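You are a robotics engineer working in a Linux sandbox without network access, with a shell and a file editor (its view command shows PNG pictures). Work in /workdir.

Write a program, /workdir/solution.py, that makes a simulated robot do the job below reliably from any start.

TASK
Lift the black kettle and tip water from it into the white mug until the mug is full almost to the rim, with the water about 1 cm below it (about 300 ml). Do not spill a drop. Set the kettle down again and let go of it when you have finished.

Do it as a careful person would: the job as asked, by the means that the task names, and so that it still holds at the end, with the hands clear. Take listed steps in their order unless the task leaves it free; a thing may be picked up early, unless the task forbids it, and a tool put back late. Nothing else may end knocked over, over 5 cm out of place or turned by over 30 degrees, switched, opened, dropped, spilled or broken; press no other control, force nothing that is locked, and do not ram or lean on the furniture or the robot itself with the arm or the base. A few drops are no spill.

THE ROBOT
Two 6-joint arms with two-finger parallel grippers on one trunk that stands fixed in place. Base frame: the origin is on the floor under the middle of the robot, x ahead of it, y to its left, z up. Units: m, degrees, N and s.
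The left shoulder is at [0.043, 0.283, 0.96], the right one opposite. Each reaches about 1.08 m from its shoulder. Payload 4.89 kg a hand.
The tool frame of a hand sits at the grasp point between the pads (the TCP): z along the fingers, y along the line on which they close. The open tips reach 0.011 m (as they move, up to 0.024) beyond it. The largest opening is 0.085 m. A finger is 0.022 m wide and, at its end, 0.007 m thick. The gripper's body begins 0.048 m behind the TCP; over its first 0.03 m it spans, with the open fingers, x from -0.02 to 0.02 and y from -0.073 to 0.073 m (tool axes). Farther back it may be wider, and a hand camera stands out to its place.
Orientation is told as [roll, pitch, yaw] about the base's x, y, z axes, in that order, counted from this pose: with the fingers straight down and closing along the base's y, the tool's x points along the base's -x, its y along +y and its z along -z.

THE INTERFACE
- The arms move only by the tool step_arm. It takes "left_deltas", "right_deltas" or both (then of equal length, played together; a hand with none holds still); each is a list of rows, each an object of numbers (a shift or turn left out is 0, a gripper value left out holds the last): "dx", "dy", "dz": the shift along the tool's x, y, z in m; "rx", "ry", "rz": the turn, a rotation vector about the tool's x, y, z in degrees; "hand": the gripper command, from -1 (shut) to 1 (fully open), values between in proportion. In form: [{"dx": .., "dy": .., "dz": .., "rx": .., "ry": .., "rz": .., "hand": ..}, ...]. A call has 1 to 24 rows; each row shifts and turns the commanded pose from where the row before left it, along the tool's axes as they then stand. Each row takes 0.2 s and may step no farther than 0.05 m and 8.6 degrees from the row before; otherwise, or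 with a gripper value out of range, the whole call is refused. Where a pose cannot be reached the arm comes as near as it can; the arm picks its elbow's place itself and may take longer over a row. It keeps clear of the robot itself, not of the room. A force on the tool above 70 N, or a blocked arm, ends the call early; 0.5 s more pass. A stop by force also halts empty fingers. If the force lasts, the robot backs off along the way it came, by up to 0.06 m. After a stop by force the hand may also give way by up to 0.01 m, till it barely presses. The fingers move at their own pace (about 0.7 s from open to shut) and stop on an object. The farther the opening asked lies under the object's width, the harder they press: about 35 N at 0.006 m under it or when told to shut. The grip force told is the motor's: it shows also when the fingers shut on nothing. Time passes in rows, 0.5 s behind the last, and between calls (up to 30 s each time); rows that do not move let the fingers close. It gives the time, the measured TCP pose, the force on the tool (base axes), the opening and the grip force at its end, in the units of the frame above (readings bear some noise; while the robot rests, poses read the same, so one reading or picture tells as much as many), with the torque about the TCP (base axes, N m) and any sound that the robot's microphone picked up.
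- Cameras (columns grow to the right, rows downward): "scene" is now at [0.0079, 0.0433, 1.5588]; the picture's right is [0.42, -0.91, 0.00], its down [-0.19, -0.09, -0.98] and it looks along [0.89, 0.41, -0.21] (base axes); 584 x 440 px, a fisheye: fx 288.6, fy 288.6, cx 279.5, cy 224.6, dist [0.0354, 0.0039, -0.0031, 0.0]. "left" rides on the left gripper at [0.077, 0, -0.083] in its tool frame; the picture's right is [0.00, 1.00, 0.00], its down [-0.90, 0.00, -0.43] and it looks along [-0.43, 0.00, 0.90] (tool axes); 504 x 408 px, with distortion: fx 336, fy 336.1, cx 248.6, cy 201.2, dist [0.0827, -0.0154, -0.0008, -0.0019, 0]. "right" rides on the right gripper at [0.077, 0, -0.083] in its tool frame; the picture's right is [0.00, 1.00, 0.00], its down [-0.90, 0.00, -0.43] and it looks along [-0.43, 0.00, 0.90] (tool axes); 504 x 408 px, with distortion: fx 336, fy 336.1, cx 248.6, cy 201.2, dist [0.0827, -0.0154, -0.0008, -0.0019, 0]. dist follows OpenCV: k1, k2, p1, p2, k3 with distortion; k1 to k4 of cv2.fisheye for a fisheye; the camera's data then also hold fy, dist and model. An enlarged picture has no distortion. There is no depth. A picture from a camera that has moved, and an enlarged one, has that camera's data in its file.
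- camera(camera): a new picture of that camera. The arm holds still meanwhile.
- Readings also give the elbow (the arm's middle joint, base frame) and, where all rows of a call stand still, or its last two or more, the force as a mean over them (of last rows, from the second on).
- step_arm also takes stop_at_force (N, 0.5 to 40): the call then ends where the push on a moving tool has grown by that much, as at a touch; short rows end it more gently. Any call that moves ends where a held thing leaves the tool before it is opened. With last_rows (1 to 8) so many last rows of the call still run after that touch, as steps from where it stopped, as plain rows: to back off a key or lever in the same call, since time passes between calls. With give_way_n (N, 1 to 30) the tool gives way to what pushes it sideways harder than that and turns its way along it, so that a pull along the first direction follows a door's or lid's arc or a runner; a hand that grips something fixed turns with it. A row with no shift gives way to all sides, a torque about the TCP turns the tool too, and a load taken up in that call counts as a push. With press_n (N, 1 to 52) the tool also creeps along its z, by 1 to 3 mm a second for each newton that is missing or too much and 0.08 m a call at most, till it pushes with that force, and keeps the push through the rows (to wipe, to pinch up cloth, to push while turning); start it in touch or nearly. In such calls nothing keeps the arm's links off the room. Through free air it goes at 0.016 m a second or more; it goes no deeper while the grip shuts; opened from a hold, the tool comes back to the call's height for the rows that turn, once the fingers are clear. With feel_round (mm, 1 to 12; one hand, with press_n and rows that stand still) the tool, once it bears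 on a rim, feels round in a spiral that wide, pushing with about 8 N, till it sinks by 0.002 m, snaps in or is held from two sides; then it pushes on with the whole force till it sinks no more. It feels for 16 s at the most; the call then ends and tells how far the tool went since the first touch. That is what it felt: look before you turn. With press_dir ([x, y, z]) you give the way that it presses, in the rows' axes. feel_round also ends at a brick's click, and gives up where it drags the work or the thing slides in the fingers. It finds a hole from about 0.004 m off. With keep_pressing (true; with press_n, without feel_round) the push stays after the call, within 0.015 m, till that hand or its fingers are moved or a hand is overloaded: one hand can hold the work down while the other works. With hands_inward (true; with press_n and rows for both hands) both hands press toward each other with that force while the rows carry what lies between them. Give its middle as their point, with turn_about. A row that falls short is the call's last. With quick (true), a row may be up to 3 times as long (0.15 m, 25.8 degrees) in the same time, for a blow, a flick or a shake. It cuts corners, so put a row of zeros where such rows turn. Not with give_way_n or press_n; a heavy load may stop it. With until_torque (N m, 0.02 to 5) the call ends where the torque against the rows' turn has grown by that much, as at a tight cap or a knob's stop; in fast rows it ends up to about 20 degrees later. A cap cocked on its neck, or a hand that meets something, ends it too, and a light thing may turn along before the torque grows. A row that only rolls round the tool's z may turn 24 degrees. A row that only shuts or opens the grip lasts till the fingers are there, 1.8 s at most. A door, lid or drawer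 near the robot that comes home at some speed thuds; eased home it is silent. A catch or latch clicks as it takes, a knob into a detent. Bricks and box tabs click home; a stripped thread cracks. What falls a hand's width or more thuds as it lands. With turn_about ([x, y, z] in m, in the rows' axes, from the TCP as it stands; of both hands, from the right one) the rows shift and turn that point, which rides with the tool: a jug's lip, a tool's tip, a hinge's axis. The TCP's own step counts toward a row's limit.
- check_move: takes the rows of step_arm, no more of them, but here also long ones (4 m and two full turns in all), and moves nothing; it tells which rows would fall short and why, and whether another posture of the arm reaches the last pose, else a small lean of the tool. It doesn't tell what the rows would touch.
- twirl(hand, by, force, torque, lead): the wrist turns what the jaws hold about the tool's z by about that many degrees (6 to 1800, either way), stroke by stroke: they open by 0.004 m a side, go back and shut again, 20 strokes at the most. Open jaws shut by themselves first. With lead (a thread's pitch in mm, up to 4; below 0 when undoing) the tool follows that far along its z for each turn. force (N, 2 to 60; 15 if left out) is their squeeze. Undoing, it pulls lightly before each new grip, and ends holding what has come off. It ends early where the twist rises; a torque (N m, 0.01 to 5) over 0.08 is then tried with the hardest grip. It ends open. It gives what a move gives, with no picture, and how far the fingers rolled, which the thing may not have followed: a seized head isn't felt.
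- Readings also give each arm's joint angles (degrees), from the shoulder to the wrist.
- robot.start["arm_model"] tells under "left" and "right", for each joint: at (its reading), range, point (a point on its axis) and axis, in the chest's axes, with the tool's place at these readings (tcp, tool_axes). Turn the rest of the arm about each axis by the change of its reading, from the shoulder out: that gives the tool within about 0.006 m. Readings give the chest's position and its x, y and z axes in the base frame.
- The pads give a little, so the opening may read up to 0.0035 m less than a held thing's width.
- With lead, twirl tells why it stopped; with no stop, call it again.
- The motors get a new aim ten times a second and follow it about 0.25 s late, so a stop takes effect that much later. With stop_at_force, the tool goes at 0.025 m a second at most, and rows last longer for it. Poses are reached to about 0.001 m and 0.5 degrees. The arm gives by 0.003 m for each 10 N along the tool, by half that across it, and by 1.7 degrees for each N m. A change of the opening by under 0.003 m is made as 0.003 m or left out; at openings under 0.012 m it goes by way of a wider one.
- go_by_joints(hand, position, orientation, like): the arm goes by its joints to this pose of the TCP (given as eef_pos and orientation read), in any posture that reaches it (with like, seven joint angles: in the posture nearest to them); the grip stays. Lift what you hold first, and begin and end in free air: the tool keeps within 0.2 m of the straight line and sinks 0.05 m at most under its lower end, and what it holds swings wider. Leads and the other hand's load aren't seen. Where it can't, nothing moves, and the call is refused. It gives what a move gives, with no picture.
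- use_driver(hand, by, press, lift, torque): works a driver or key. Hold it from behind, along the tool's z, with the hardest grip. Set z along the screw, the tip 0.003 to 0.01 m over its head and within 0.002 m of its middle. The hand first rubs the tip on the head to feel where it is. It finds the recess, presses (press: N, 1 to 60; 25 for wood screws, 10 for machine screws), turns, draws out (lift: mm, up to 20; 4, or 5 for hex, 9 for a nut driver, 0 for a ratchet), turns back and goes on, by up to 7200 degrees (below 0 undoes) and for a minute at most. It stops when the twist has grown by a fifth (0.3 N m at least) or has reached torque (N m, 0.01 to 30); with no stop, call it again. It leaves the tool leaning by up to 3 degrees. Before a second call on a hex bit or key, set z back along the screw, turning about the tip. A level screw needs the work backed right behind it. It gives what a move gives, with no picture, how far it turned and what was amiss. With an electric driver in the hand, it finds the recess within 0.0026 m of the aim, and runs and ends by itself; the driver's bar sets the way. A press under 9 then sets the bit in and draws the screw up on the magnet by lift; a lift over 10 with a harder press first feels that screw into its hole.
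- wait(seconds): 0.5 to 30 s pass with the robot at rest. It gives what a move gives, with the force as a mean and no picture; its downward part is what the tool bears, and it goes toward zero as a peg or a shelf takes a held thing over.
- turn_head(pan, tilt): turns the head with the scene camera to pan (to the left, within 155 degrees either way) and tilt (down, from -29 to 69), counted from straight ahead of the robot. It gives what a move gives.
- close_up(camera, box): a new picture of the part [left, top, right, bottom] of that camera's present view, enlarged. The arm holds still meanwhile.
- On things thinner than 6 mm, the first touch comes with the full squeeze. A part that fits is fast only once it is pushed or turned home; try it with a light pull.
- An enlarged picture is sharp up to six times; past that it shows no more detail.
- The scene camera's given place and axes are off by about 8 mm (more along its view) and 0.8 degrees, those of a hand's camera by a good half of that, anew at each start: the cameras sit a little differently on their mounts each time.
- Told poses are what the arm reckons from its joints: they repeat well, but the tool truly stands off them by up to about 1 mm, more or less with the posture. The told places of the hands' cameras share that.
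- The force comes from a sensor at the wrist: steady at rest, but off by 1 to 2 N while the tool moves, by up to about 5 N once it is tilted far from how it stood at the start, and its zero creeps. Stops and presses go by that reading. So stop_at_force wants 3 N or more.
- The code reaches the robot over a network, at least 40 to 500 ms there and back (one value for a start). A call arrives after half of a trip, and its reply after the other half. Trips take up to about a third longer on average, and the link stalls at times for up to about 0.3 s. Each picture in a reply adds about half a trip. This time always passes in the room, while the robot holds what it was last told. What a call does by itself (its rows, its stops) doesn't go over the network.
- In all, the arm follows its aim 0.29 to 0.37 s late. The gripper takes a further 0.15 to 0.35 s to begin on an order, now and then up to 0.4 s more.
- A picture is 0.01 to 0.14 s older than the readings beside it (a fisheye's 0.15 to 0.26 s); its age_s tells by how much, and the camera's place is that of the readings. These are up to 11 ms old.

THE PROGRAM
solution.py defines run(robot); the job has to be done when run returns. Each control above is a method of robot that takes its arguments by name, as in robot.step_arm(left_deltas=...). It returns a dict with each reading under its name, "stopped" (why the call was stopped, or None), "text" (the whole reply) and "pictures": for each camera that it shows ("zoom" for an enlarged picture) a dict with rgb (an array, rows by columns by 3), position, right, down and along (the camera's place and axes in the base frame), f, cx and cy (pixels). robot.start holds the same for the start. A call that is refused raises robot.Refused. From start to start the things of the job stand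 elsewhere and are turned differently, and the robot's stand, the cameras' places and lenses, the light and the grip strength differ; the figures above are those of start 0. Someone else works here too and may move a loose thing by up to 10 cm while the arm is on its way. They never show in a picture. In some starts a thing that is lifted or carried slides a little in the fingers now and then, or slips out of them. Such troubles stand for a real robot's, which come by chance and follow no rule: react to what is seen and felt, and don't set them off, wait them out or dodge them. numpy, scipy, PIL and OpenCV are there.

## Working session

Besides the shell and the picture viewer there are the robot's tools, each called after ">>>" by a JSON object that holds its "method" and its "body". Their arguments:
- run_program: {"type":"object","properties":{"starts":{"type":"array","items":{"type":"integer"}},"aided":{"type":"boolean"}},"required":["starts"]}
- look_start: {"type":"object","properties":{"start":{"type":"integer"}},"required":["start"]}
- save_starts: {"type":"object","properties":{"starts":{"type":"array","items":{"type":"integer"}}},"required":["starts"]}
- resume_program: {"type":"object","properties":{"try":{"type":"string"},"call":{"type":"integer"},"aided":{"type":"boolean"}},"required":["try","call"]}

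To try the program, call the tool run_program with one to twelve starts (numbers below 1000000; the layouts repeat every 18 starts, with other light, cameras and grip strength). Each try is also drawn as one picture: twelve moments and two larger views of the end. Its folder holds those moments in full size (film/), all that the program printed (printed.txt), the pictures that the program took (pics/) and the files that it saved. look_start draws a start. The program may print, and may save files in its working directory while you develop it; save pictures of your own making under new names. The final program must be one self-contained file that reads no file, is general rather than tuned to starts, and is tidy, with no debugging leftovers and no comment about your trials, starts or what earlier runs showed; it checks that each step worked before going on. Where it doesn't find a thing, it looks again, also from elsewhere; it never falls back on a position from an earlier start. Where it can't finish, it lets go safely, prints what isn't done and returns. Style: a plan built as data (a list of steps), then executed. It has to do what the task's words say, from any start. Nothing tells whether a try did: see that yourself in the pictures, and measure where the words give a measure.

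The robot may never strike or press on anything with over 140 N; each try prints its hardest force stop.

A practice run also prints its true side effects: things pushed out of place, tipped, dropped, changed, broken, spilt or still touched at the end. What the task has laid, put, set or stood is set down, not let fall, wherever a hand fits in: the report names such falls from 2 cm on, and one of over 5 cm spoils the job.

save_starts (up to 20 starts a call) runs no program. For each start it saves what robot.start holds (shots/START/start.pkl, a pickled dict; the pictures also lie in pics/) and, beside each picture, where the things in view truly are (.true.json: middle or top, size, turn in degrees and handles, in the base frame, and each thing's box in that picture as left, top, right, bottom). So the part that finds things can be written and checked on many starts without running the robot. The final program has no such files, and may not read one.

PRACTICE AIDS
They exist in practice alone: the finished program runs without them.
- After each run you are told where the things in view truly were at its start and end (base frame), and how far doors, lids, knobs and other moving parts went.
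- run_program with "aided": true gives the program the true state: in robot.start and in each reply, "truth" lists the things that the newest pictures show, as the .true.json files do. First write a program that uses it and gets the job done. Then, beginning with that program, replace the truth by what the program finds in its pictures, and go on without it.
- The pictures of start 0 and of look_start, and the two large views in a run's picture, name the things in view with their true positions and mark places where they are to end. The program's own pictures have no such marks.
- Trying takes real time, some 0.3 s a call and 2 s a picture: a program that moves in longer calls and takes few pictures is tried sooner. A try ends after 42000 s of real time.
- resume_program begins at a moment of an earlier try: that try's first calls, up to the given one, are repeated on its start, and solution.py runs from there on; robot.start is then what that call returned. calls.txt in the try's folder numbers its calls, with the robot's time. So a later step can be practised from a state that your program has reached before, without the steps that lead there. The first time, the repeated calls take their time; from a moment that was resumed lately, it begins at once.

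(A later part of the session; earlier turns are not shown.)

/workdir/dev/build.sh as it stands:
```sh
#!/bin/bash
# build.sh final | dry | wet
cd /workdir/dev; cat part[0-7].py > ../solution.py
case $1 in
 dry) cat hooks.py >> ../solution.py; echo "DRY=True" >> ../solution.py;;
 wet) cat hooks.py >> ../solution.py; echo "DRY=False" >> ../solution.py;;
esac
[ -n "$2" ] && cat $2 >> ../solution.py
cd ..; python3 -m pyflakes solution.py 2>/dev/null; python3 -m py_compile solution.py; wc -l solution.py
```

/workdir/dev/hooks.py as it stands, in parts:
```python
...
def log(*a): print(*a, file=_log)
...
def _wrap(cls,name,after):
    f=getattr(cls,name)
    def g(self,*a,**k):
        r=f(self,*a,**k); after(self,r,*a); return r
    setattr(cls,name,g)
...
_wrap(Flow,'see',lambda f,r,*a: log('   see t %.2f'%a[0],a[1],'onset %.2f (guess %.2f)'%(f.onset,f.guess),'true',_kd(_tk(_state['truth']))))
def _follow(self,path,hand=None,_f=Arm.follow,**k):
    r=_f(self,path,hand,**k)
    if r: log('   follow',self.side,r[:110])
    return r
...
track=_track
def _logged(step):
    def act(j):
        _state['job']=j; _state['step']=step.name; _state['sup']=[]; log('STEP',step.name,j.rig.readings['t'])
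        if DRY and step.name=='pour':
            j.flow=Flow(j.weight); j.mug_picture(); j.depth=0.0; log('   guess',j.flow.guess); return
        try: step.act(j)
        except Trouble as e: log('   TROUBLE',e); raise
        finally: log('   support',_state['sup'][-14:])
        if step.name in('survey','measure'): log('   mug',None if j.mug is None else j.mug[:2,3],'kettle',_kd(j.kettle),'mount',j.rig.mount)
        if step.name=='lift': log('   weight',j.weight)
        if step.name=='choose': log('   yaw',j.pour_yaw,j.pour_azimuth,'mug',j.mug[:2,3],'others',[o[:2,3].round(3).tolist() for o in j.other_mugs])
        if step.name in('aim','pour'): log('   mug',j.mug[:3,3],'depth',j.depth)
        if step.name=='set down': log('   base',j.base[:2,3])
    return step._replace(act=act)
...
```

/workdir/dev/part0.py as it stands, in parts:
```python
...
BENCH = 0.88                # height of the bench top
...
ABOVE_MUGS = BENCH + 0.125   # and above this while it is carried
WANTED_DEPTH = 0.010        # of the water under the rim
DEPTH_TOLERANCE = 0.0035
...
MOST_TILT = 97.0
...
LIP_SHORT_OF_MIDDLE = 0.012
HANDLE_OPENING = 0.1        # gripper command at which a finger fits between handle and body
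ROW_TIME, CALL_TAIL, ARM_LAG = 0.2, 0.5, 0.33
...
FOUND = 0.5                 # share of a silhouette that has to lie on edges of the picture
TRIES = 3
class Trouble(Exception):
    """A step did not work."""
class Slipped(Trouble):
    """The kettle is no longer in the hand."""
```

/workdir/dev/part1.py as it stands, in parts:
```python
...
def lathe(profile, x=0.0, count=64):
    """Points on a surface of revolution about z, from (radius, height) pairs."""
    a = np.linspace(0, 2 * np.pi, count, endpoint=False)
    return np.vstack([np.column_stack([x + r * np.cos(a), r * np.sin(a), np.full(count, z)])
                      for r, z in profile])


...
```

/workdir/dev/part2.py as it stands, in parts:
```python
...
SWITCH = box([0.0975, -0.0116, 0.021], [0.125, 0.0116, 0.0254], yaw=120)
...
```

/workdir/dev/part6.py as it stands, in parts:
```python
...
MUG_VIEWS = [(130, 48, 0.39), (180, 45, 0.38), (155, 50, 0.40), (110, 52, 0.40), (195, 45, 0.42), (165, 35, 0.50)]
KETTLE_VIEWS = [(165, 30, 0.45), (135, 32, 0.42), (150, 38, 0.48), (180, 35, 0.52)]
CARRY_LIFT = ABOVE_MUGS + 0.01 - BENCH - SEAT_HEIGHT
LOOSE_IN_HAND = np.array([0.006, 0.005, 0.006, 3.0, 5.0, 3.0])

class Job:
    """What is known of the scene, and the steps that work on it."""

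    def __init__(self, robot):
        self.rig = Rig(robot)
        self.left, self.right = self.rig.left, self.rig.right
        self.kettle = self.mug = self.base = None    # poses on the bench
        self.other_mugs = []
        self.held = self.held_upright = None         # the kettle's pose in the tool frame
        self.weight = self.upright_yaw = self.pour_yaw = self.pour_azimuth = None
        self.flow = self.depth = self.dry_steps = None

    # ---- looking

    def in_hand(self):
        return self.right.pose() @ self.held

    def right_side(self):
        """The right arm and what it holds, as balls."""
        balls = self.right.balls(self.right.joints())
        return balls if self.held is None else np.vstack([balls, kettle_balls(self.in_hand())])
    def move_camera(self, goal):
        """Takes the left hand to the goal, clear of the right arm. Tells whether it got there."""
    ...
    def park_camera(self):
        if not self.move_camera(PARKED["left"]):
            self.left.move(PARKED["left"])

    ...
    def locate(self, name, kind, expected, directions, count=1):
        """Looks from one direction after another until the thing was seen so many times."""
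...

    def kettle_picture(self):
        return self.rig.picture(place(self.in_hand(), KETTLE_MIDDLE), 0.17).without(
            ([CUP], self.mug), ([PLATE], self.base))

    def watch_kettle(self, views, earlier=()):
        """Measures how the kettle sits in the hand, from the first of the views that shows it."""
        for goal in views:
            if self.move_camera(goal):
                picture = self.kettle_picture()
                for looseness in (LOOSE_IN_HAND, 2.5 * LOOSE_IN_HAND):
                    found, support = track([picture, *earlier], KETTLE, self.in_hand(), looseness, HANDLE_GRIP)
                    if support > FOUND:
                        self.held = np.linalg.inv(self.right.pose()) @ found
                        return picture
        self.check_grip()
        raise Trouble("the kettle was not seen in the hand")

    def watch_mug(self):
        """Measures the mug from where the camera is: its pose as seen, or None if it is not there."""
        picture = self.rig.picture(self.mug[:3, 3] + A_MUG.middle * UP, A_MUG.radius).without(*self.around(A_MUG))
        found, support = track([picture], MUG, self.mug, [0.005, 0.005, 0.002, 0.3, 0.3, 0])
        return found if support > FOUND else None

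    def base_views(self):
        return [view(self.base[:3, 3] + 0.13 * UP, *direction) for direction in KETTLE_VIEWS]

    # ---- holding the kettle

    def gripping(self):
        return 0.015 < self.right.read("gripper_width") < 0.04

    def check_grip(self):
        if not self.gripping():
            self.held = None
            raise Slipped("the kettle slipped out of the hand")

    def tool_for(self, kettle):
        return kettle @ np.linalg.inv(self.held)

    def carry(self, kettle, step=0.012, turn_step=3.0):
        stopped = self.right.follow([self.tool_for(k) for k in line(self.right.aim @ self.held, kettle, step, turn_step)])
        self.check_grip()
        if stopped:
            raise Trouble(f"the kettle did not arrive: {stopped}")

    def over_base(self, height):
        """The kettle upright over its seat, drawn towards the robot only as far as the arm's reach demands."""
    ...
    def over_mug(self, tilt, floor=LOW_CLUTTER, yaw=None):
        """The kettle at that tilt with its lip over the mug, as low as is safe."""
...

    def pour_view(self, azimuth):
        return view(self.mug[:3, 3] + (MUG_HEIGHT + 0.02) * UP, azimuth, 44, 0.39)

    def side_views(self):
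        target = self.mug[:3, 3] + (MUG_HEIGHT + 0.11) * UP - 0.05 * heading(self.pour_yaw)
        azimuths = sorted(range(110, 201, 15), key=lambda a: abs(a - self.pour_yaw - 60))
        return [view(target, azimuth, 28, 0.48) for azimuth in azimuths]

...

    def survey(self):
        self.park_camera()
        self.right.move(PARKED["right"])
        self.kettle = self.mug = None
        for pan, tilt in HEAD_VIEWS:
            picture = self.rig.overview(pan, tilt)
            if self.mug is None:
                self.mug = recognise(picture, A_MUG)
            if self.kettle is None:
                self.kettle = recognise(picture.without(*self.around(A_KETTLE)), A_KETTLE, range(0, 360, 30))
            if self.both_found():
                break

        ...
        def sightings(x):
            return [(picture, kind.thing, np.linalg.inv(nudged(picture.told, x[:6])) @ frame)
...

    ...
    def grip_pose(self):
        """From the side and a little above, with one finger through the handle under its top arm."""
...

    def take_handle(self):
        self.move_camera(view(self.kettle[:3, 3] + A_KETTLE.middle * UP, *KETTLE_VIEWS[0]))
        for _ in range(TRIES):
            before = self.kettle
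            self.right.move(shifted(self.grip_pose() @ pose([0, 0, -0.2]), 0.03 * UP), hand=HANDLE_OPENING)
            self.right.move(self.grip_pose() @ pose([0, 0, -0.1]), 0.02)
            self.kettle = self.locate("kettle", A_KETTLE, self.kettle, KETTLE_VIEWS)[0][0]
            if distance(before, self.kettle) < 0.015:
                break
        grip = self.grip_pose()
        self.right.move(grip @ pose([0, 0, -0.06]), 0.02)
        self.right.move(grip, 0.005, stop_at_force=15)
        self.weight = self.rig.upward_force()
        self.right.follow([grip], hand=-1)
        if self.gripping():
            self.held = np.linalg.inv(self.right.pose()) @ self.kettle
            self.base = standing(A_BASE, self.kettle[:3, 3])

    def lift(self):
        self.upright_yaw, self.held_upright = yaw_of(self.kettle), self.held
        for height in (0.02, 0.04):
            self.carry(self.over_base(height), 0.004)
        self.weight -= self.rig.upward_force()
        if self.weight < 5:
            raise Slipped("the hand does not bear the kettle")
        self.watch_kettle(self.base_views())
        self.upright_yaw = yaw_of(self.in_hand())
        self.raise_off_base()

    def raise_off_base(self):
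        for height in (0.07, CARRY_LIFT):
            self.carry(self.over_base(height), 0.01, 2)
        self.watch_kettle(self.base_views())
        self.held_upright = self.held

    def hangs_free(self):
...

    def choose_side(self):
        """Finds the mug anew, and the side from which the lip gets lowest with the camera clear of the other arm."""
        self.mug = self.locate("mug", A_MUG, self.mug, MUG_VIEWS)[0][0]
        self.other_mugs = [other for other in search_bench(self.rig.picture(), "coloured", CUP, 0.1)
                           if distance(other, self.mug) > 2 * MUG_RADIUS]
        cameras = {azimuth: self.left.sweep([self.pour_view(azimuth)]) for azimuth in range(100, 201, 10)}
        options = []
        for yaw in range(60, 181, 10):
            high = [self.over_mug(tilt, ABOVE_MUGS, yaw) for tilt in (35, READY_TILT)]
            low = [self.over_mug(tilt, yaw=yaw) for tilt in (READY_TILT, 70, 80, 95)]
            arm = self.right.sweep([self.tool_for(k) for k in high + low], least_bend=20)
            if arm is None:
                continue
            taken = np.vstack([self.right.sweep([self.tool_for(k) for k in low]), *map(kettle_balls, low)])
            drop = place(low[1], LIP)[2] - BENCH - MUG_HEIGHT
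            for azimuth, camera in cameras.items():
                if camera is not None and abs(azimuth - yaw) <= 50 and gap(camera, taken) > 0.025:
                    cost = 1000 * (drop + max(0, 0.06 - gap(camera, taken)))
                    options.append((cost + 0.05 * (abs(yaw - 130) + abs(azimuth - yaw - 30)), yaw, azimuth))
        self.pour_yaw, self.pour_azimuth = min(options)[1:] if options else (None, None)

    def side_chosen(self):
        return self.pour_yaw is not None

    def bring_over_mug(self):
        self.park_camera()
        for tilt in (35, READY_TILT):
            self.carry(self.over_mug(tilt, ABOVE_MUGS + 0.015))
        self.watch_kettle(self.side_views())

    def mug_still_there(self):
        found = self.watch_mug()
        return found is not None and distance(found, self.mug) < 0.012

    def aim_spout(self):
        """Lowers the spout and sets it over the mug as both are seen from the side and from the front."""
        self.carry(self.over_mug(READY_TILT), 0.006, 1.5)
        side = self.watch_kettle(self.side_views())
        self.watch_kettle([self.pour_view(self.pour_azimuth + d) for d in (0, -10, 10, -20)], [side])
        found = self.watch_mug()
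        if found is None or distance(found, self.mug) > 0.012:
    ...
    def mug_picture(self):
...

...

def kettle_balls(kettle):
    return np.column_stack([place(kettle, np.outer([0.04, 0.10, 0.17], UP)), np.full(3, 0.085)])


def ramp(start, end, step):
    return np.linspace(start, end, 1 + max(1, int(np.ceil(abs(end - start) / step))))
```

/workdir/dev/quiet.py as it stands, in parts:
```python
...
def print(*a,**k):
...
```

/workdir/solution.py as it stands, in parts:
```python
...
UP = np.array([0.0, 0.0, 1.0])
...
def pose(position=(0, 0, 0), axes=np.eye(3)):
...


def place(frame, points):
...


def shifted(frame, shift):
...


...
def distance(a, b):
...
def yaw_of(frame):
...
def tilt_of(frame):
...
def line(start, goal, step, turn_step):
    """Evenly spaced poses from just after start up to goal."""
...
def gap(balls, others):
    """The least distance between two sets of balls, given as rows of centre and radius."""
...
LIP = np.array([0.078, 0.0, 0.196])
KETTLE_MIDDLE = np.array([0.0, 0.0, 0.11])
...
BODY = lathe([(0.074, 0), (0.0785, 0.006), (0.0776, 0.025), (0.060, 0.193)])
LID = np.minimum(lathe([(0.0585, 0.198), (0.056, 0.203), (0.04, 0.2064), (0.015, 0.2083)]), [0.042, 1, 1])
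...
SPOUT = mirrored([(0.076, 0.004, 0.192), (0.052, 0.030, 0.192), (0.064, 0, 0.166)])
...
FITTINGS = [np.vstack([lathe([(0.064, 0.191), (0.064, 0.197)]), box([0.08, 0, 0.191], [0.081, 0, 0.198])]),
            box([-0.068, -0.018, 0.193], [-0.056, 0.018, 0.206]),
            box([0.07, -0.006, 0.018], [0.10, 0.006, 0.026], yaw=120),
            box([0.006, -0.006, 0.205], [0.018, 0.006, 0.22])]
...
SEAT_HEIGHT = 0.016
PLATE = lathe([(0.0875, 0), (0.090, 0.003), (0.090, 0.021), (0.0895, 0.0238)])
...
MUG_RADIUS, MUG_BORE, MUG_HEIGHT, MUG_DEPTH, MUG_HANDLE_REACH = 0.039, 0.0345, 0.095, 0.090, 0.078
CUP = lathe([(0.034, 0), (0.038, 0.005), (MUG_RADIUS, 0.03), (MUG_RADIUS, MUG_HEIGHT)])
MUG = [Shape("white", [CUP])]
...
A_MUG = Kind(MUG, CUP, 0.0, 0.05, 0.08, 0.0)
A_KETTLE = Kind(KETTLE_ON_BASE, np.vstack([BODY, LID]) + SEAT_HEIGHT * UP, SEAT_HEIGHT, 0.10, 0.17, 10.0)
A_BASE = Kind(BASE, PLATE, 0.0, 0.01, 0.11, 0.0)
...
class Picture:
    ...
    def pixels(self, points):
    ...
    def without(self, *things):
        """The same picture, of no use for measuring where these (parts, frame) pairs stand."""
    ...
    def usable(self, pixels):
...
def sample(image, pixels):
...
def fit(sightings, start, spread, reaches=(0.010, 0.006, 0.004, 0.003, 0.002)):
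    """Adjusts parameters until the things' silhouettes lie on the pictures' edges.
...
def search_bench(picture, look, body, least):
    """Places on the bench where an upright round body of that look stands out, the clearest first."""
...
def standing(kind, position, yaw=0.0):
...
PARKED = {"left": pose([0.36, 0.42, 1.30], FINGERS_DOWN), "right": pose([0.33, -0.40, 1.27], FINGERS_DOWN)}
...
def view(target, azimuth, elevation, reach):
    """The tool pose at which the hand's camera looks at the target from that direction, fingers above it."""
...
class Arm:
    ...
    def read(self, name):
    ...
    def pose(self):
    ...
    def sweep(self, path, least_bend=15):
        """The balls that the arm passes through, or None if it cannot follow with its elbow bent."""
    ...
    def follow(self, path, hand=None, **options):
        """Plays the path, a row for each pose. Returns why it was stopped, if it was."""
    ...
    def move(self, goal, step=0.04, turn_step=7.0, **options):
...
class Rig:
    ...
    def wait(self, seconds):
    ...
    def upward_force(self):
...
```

```bash
cd /workdir/dev; mkdir -p old; cp part*.py hooks.py old/
cat > part4.py <<'E'
# ---------------------------------------------------------------- the water

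DEPTHS = np.arange(0.001, 0.080, 0.0005)
DEEPEST_SEEN = 0.072    # deeper water may be out of the camera's sight


def wall_steps(picture, mug):
    """For each of DEPTHS, how much the mug's far inner wall turns blue-green there, going down."""
    eye = place(np.linalg.inv(mug), picture.camera[:3, 3])
    around = np.arctan2(-eye[1], -eye[0]) + np.radians(np.arange(-70, 71))
    depths = np.concatenate([DEPTHS[:3] - 0.0015, DEPTHS, DEPTHS[-3:] + 0.0015])[:, None]
    wall = np.stack(np.broadcast_arrays(MUG_BORE * np.cos(around), MUG_BORE * np.sin(around),
                                        MUG_HEIGHT - depths), axis=-1)
    at_rim = wall + (eye - wall) * (depths / (eye[2] - wall[..., 2]))[..., None]
    flat = picture.pixels(place(mug, wall))
    in_sight = (np.linalg.norm(at_rim[..., :2], axis=-1) < MUG_BORE - 0.0015) | (depths < 0.01)
    visible = picture.usable(flat) & in_sight
    colour = np.log(sample(cv2.GaussianBlur(picture.rgb, (0, 0), 1.0), flat) + 8)
    tint = cv2.blur(colour[..., 1:].mean(axis=-1) - colour[..., 0], (9, 4))
    rise, seen = (tint[6:] - tint[:-6]).clip(-0.05, 0.05), visible[6:] & visible[:-6]
    steps = (rise * seen).sum(axis=1) / np.maximum(seen.sum(axis=1), 50)
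    return cv2.GaussianBlur(steps, (1, 0), 0, sigmaY=1.5).ravel()


def waterline(picture, mug, dry_steps):
    """How far under the rim the water stands, or None where none is seen."""
    steps = wall_steps(picture, mug) - dry_steps.clip(0)
    return float(DEPTHS[steps.argmax()]) if steps.max() > 0.014 else None


def ramp(start, end, step):
    return np.linspace(start, end, 1 + max(1, int(np.ceil(abs(end - start) / step))))


def tipping_back(tilts):
    """These tilts, and then back far enough to stop the stream."""
    return np.r_[tilts, tilts[-1] - 2.0 * np.arange(1, 9)]


class Flow:
    """Predicts the water's depth under the rim from the kettle's tilt over time.

    The sill is the tilt at which the water left in the kettle just reaches the spout. Water runs
    the faster the further the kettle is tipped past it, and the sill rises as the mug fills. Its
    first value, the onset, is guessed from the kettle's weight and then fitted to what is seen.
    """

    RISE_PER_DEGREE = 0.00662
    RATE, POWER = 0.202, 1.5
    TICK = 0.05
    TILT_PER_ROW = 0.6

    def __init__(self, weight):
        self.guess = self.onset = float(np.clip(70.8 - 3.3 * (weight - 13.9), 45, 78))
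        self.ready_tilt = min(55.0, self.guess - 13)
        self.times, self.tilts, self.sightings = [], [], []

    def record(self, start, tilts):
        """Notes a call that began at that time and tilt and had one row for each further tilt."""
        self.times.extend(start + ARM_LAG + ROW_TIME * np.arange(len(tilts)))
        self.tilts.extend(tilts)

    def run_off(self, sill, tilts):
        sills = []
        for tilt in tilts:
            sill = sill + self.TICK * self.RATE * np.maximum(tilt - sill, 0) ** self.POWER
            sills.append(sill)
        return np.array(sills)

    def sills(self, onset, until):
        ticks = np.arange(self.times[0], max(until, self.times[0]) + self.TICK, self.TICK)
        return ticks, self.run_off(onset, np.interp(ticks, self.times, self.tilts))

    def sill(self, time):
        return float(self.sills(self.onset, time)[1][-1]) if self.times else self.onset

    def depth(self, sill, onset):
        return MUG_DEPTH - self.RISE_PER_DEGREE * (sill - onset)

    def water_seen(self):
        return any(depth is not None for _, depth in self.sightings)

    def see(self, time, depth):
        """Refits the onset to a waterline, or to the fact that none is in sight yet."""
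        if depth is None and self.water_seen():
            return
        self.sightings.append((time, depth))
        onsets = self.guess + np.arange(-15, 15, 0.04)
        ticks, sills = self.sills(onsets, time)
        cost = ((onsets - self.guess) / 10) ** 2
        for age, (when, seen) in enumerate(reversed(self.sightings)):
            expected = self.depth(sills[np.abs(ticks - when).argmin()], onsets)
            miss = np.minimum(expected - DEEPEST_SEEN, 0) if seen is None else expected - seen
            cost += 0.3 ** age * (miss / 0.001) ** 2
        self.onset = float(onsets[cost.argmin()])

    def final_depth(self, sill, tilts):
        """The depth after a call through these tilts that begins at that sill."""
        times = ARM_LAG + ROW_TIME * np.arange(len(tilts))
        sills = self.run_off(sill, np.interp(np.arange(0, times[-1], self.TICK), times, tilts))
        return self.depth(sills[-1], self.onset)

    def next_tilts(self, time, tilt, pause):
        """The tilts of a call that begins at that time and tilt, and whether it ends the pour.

        The pour ends, by tipping back at the right moment, once no time is left for another look,
        which holds the kettle still for the pause.
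        """
        sill = self.sill(time)
        full_sill = self.onset + (MUG_DEPTH - WANTED_DEPTH) / self.RISE_PER_DEGREE
        course = np.minimum(tilt + self.TILT_PER_ROW * np.arange(17), max(tilt, min(full_sill + 2.0, MOST_TILT)))
        depths = np.array([self.final_depth(sill, tipping_back(course[:rows + 1])) for rows in range(len(course))])
        rows = 5 + np.clip((sill - tilt) / self.TILT_PER_ROW, 0, 10)
        if depths[-1] < WANTED_DEPTH:
            needed = np.abs(depths - WANTED_DEPTH).argmin()
            rows = min(rows, needed - (CALL_TAIL + pause) / ROW_TIME - 2)
            if rows < 1:
                return tipping_back(course[:needed + 1]), True
        return course[:int(rows) + 1], False


E
python3 - <<'E'
s=open('/workdir/dev/part6.py').read()
def rep(a,b):
    global s
    assert s.count(a)==1,(s.count(a),a)
    s=s.replace(a,b)
def between(a,b,new):
    global s
    i=s.index(a); j=s.index(b,i) if b else len(s)
    s=s[:i]+new+s[j:]
rep('''CARRY_LIFT =''','''BASE_VIEWS = [(azimuth, elevation + 9, reach + 0.05) for azimuth, elevation, reach in KETTLE_VIEWS]
NEIGHBOUR_VIEWS = [(150, 42, 0.52), (170, 42, 0.50), (130, 42, 0.55), (170, 30, 0.55)]
CARRY_LIFT =''')
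rep('''class Job:
''','''def kettle_balls(kettle):
    return np.column_stack([place(kettle, np.outer([0.04, 0.10, 0.17], UP)), np.full(3, 0.085)])


class Job:
''')
between('''        self.held = self.held_upright = None ''','''    # ---- looking''','''        self.at_handle = False                       # the fingers are round the handle or near it
        self.held = self.held_upright = None         # the kettle's pose in the tool frame
        self.idle_force = self.upright_yaw = None    # as found when the kettle was taken
        self.pour_yaw = self.pour_azimuth = None     # where the spout points, where the camera stands
        self.dry_steps = self.dry_force = None       # the mug's wall and the hand's load before the pour
        self.flow = self.depth = None

''')
between('''    def kettle_picture(self):''','''    def watch_kettle''','''    def locate_other_mugs(self):
        """Looks over the stretch of bench beside the mug that the kettle hangs over while it pours."""
        target = self.mug[:3, 3] + [0.06, -0.15, 0.05]
        if not any(self.move_camera(view(target, *direction)) for direction in NEIGHBOUR_VIEWS):
            raise Trouble("the bench beside the mug could not be looked at")
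        found = search_bench(self.rig.picture().without(*self.around(A_MUG)), "coloured", CUP, 0.1)
        self.other_mugs = [other for other in found if distance(other, self.mug) > 2 * MUG_RADIUS]

''')
rep('''                picture = self.kettle_picture()
''','''                picture = self.rig.picture(place(self.in_hand(), KETTLE_MIDDLE), 0.17).without(
                    ([CUP], self.mug), ([PLATE], self.base))
''')
between('''    def watch_mug(self):''','''    def base_views''','''    def watch_mug(self):
        """The mug's pose as the camera sees it from where it is, provided that the mug is still there."""
        picture = self.rig.picture(self.mug[:3, 3] + A_MUG.middle * UP, A_MUG.radius).without(*self.around(A_MUG))
        found, support = track([picture], MUG, self.mug, [0.005, 0.005, 0.002, 0.3, 0.3, 0])
        if support < FOUND or distance(found, self.mug) > 0.012:
            raise Trouble("the mug is not where it was")
        return found

    def pour_picture(self):
        """A picture into the mug, quickly checked for the mug being still under the spout."""
        picture = self.rig.picture(self.mug[:3, 3] + (MUG_HEIGHT + 0.035) * UP, 0.12).without(
            ([BODY, LID, SPOUT, FITTINGS[0]], self.in_hand()))
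        shift, (support,) = fit(lambda xy: [(picture, MUG, picture.seen(shifted(self.mug, [*xy, 0])))],
                                [0, 0], [0.004, 0.004], (0.006, 0.002))
        if support < 0.35 or np.linalg.norm(shift) > 0.005:
            raise Trouble("the mug is not where it was")
        return picture

''')
between('''    def check_grip(self):''','''    def tool_for''','''    def check_grip(self):
        if self.held is None or not self.gripping():
            raise Slipped("the kettle is not in the hand")

''')
rep('''        stopped = self.right.follow([self.tool_for(k) for k in line(self.right.aim @ self.held, kettle, step, turn_step)])
''','''        path = line(self.right.aim @ self.held, kettle, step, turn_step)
        stopped = self.right.follow([self.tool_for(k) for k in path])
''')
rep('''    def pour_view(self, azimuth):''','''    def way_in(self, yaw=None):
        """The kettle's poses high over the mug, between being carried and being ready to pour."""
        return [self.over_mug(self.flow.ready_tilt - less, ABOVE_MUGS + 0.015, yaw) for less in (20, 0)]

    def pour_view(self, azimuth):''')
rep('''    def survey(self):
        self.park_camera()
        self.right.move(PARKED["right"])
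''','''    def survey(self):
        self.let_go()
        self.withdraw()
''')
between('''    def take_handle(self):''','''    def raise_off_base''','''    def take_handle(self):
        """Closes in on the handle by stages, looking at each whether the kettle is still there."""
        self.move_camera(view(self.kettle[:3, 3] + A_KETTLE.middle * UP, *KETTLE_VIEWS[0]))
        self.right.move(shifted(self.grip_pose() @ pose([0, 0, -0.24]), 0.03 * UP), hand=HANDLE_OPENING)
        for stand_off in (0.15, 0.06):
            self.right.move(self.grip_pose() @ pose([0, 0, -stand_off]), 0.02)
            self.at_handle = True
            before, self.kettle = self.kettle, self.locate("kettle", A_KETTLE, self.kettle, KETTLE_VIEWS)[0][0]
            if distance(before, self.kettle) > 0.015:
                raise Trouble("the kettle is not where it was")
        grip = self.grip_pose()
        self.right.move(grip @ pose([0, 0, -0.04]), 0.01)
        self.right.move(grip, 0.005, stop_at_force=15)
        self.idle_force = self.rig.upward_force()
        self.right.follow([grip], hand=-1)
        if self.gripping():
            self.held = self.held_upright = np.linalg.inv(self.right.pose()) @ self.kettle
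            self.base, self.upright_yaw = standing(A_BASE, self.kettle[:3, 3]), yaw_of(self.kettle)

    def lift(self):
        for height in (0.02, 0.04):
            self.carry(self.over_base(height), 0.004)
        weight = self.idle_force - self.rig.upward_force()
        if weight < 5:
            raise Slipped("the hand does not bear the kettle")
        self.flow = self.flow or Flow(weight)
        self.watch_kettle(self.base_views())
        self.upright_yaw = yaw_of(self.in_hand())
        self.raise_off_base()

''')
between('''    def choose_side(self):''',None,'''    def choose_side(self):
        """Finds the mug anew, and the side from which the lip gets lowest with room for the camera."""
        if not self.hangs_free():
            self.take_back()
        self.locate_other_mugs()
        self.mug = self.locate("mug", A_MUG, self.mug, MUG_VIEWS)[0][0]
        cameras = {azimuth: self.left.sweep([self.pour_view(azimuth)]) for azimuth in range(100, 201, 10)}
        options = []
        for yaw in range(60, 181, 10):
            low = [self.over_mug(tilt, yaw=yaw) for tilt in (self.flow.ready_tilt, self.flow.guess, 80, 95)]
            if self.right.sweep([self.tool_for(k) for k in self.way_in(yaw) + low], least_bend=20) is None:
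                continue
            taken = np.vstack([self.right.sweep([self.tool_for(k) for k in low]), *map(kettle_balls, low)])
            drop = place(low[1], LIP)[2] - BENCH - MUG_HEIGHT
            for azimuth, camera in cameras.items():
                if camera is not None and abs(azimuth - yaw) <= 50 and gap(camera, taken) > 0.025:
                    cost = 1000 * (drop + max(0, 0.06 - gap(camera, taken)))
                    options.append((cost + 0.05 * (abs(yaw - 130) + abs(azimuth - yaw - 30)), yaw, azimuth))
        self.pour_yaw, self.pour_azimuth = min(options)[1:] if options else (None, None)

    def side_chosen(self):
        return self.pour_yaw is not None

    def bring_over_mug(self):
        self.park_camera()
        for kettle in self.way_in():
            self.carry(kettle)
        self.watch_kettle(self.side_views())
        self.watch_mug()

    def lip_over_mug(self, within=0.03):
        lip = place(self.in_hand(), LIP) - self.mug[:3, 3]
        return np.linalg.norm(lip[:2]) < LIP_SHORT_OF_MIDDLE + within and lip[2] > MUG_HEIGHT

    def aim_spout(self):
        """Lowers the spout and sets it over the mug as both are seen from the side and from the front."""
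        self.carry(self.over_mug(self.flow.ready_tilt), 0.006, 1.5)
        side = self.watch_kettle(self.side_views())
        self.watch_kettle([self.pour_view(self.pour_azimuth + more) for more in (0, -10, 10, -20)], [side])
        self.mug = self.watch_mug()
        self.carry(self.over_mug(self.flow.ready_tilt), 0.004, 1)

    def spout_aimed(self):
        return self.lip_over_mug(within=0.005)

    def tip(self, tilts):
        """Turns the kettle about its lip from the first of these tilts through the others. Tells when it began."""
        stopped = self.right.follow([self.tool_for(self.over_mug(tilt)) for tilt in tilts[1:]])
        began = self.rig.readings["t"] - CALL_TAIL - ROW_TIME * (len(tilts) - 1)
        self.flow.record(began, tilts)
        self.check_grip()
        if stopped:
            raise Trouble(f"the kettle did not tip as told: {stopped}")
        return began

    def tilt(self):
        return tilt_of(self.right.aim @ self.held)

    def pour(self):
        """Pours, looks at the water at rest, and tops the mug up if it has to."""
        picture = self.pour_picture()
        if self.dry_steps is None:
            self.dry_steps, self.dry_force = wall_steps(picture, self.mug), self.rig.upward_force()
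        for _ in range(TRIES):
            self.pour_once()
            self.rig.wait(1.0)
            self.depth = waterline(self.pour_picture(), self.mug, self.dry_steps)
            if self.depth is None or self.full():
                break
            self.flow.see(self.rig.readings["t"], self.depth)

    def pour_once(self):
        """Tips the kettle to just short of pouring, then tips on and looks by turns until the flow says stop."""
        flow, readings = self.flow, self.rig.readings
        self.tip(ramp(self.tilt(), max(self.tilt(), flow.sill(readings["t"]) - 5), 1.5))
        pause, last = 0.5, False
        while not last:
            ended, picture = readings["t"], self.pour_picture()
            flow.see(ended + 0.35 * pause - picture.age, waterline(picture, self.mug, self.dry_steps))
            tilts, last = flow.next_tilts(ended + pause, self.tilt(), pause)
            if self.pouring_blind() or self.tilt() > MOST_TILT - 0.1:
                tilts, last = tipping_back(tilts[:1]), True
            pause = self.tip(tilts) - ended

    def pouring_blind(self):
        """Whether water has left the kettle that ought to show in the mug by now, and does not."""
        lighter = self.right.read("ft_force")[2] - self.dry_force
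        return not self.flow.water_seen() and self.tilt() > self.flow.guess + 9 and lighter > 0.8

    def full(self):
        return self.depth is not None and self.depth < WANTED_DEPTH + DEPTH_TOLERANCE

    def take_back(self):
        """Tips the kettle back, raises it clear of the mugs and carries it upright over its base."""
        self.check_grip()
        if self.flow is not None and self.tilt() > self.flow.ready_tilt + 2:
            self.tip(ramp(self.tilt(), self.flow.ready_tilt, 2.0))
            self.rig.wait(2.0)
        self.park_camera()
        if self.tilt() > 20 and self.side_chosen():
            for kettle in reversed(self.way_in()):
                self.carry(kettle, 0.008, 2)
        elif not self.hangs_free():
            self.raise_off_base()
        self.held = self.held_upright    # upright, it sags in the hand again
        self.carry(self.over_base(CARRY_LIFT))
        self.watch_kettle(self.base_views())

    def set_down(self):
        """Finds the base anew and lowers the kettle onto it, by sight at first and then by feel."""
        self.check_grip()
        if self.hangs_free():
            self.base = self.locate("kettle's base", A_BASE, self.base, BASE_VIEWS)[0][0]
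            self.carry(self.over_base(CARRY_LIFT), 0.008, 2)
        for height in (0.06, 0.02, 0.02, 0.02):
            goal = self.over_base(height)
            self.carry(goal, 0.008, 2)
            self.watch_kettle(self.base_views())
            if height < 0.03 and distance(goal, self.in_hand()) < 0.003:
                break
        self.carry(self.over_base(0.012), 0.004, 1)
        self.lower_by_feel()
        self.watch_kettle(self.base_views())

    def lower_by_feel(self):
        """Lowers the kettle until something bears it."""
        while self.in_hand()[2, 3] > BENCH - 0.02:
            if self.right.follow(line(self.right.aim, shifted(self.right.aim, -0.04 * UP), 0.002, 1), stop_at_force=8):
                break

    def seated(self):
        kettle = self.in_hand()
        off = kettle[:3, 3] - self.base[:3, 3] - SEAT_HEIGHT * UP
        return np.linalg.norm(off[:2]) < 0.008 and off[2] < 0.003 and tilt_of(kettle) < 3

    def let_go(self):
        """Opens the hand, once the kettle stands, as far as the handle's loop allows and draws it straight back."""
        if self.held is not None and self.gripping() and not self.seated():
            self.right.follow(line(self.right.aim, self.tool_for(self.over_base(0.03)), 0.004, 1), stop_at_force=8)
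            self.lower_by_feel()
        self.held = None
        if self.at_handle:
            self.right.follow([self.right.aim], hand=HANDLE_OPENING)
            self.right.move(self.right.aim @ pose([0, 0, -0.06]), 0.005, stop_at_force=15)
            self.right.move(shifted(self.right.aim @ pose([0, 0, -0.12]), 0.03 * UP), 0.03)
            self.at_handle = False

    def hand_empty(self):
        return not self.at_handle and self.right.read("gripper_width") > 0.04

    def withdraw(self):
        self.park_camera()
        if self.at_handle:
            raise Trouble("the hand is still at the handle")
        self.right.move(PARKED["right"])

    def hands_clear(self):
        return all(distance(arm.pose(), PARKED[arm.side]) < 0.02 for arm in (self.left, self.right))


''')
open('/workdir/dev/part6.py','w').write(s)
E
cat > part7.py <<'E'
# ---------------------------------------------------------------- the plan

# act does the step and worked checks it. After trouble the plan goes on at the step named by retry,
# and after trouble in every try at the one named by give_up.
Step = namedtuple("Step", "name text act worked retry give_up")

PLAN = [
    Step("survey", "find the kettle and the white mug", Job.survey, Job.both_found, "survey", "let go"),
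    Step("measure", "measure kettle and mug", Job.measure, Job.handle_in_reach, "survey", "let go"),
    Step("take", "take the kettle's handle", Job.take_handle, Job.gripping, "survey", "let go"),
    Step("lift", "lift the kettle", Job.lift, Job.hangs_free, "survey", "let go"),
    Step("choose", "choose a side to pour from", Job.choose_side, Job.side_chosen, "choose", "take back"),
    Step("bring", "bring the kettle over the mug", Job.bring_over_mug, Job.lip_over_mug, "choose", "take back"),
    Step("aim", "aim the spout", Job.aim_spout, Job.spout_aimed, "choose", "take back"),
    Step("pour", "fill the mug", Job.pour, Job.full, "choose", "take back"),
    Step("take back", "carry the kettle back", Job.take_back, Job.hangs_free, "take back", "set down"),
    Step("set down", "set the kettle on its base", Job.set_down, Job.seated, "set down", "let go"),
    Step("let go", "let go of the kettle", Job.let_go, Job.hand_empty, "let go", "withdraw"),
    Step("withdraw", "take the hands clear", Job.withdraw, Job.hands_clear, "withdraw", None),
]


def run(robot):
    job, names = Job(robot), [step.name for step in PLAN]
    done, failures, name = set(), Counter(), names[0]
    while name is not None:
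        index = names.index(name)
        step = PLAN[index]
        try:
            step.act(job)
            if not step.worked(job):
                raise Trouble("the check failed")
            done.add(name)
            name = names[index + 1] if index + 1 < len(PLAN) else None
        except (Trouble, robot.Refused) as trouble:
            print(f"Could not {step.text}: {trouble}")
            failures[name] += 1
            again = failures[name] < TRIES
            if isinstance(trouble, Slipped):
                name = "survey" if again and not job.full() else "let go"
            else:
                name = step.retry if again else step.give_up
    missing = [step.text for step in PLAN if step.name not in done]
    print("Not done: " + "; ".join(missing) if missing else
          f"Done: the water stands {1000 * job.depth:.0f} mm under the rim.")
E
sed -i '/^READY_TILT/d' part0.py; grep -n READY_TILT part*.py; ./build.sh final; awk 'length>120' ../solution.py
```

```text
1141 solution.py
KETTLE_SKIN = np.vstack([lathe([(0.080 - 0.1 * z, z) for z in np.linspace(0, 0.196, 21)], count=36), SPOUT, SWITCH, LIP])
```

```bash
cd /workdir/dev; python3 - <<'E'
def edit(f,*pairs):
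    s=open(f).read()
    for a,b in pairs:
        assert s.count(a)==1,(f,s.count(a),a)
        s=s.replace(a,b)
    open(f,'w').write(s)
edit('part7.py',('Job.hangs_free, "survey", "let go")','Job.hangs_free, "lift", "take back")'))
edit('part6.py',('        elif not self.hangs_free():\n','        elif self.in_hand()[2, 3] < ABOVE_MUGS - 0.02:\n'),
('''            if self.depth is None or self.full():
                break
            self.flow.see(self.rig.readings["t"], self.depth)
''','''            self.flow.sightings.clear()
            self.flow.see(self.rig.readings["t"], self.depth)
            if self.depth is None or self.full():
                break
'''))
edit('part2.py',('KETTLE_SKIN = np.vstack([lathe([(0.080 - 0.1 * z, z) for z in np.linspace(0, 0.196, 21)], count=36), SPOUT, SWITCH, LIP])',
'KETTLE_SKIN = np.vstack([lathe([(0.080 - 0.1 * z, z) for z in np.linspace(0, 0.196, 21)], count=36),\n                         SPOUT, SWITCH, LIP])'))
edit('hooks.py',("j.flow=Flow(j.weight); j.mug_picture(); j.depth=0.0; log('   guess',j.flow.guess); return","j.pour_picture(); j.depth=0.0; return"),
("log('   weight',j.weight)","log('   weight %.2f guess %.2f'%(13.9+(70.8-j.flow.guess)/3.3,j.flow.guess))"),
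("def _follow(","""def _tm(): return [(t['name'],t['centre'][:2]) for t in _state['truth'] or [] if 'mug' in t['name']]
_wrap(Job,'locate_other_mugs',lambda j,r,*a: log('   others',[o[:2,3].round(3).tolist() for o in j.other_mugs],'true',_tm()))
_wrap(Job,'watch_mug',lambda j,r,*a: log('   watch mug',r[:3,3],_tm()))
def _follow("""),
(",'others',[o[:2,3].round(3).tolist() for o in j.other_mugs])\n        if step.name in('aim'",")\n        if step.name in('aim'"))
E
./build.sh dry
```

```text
1222 solution.py
```

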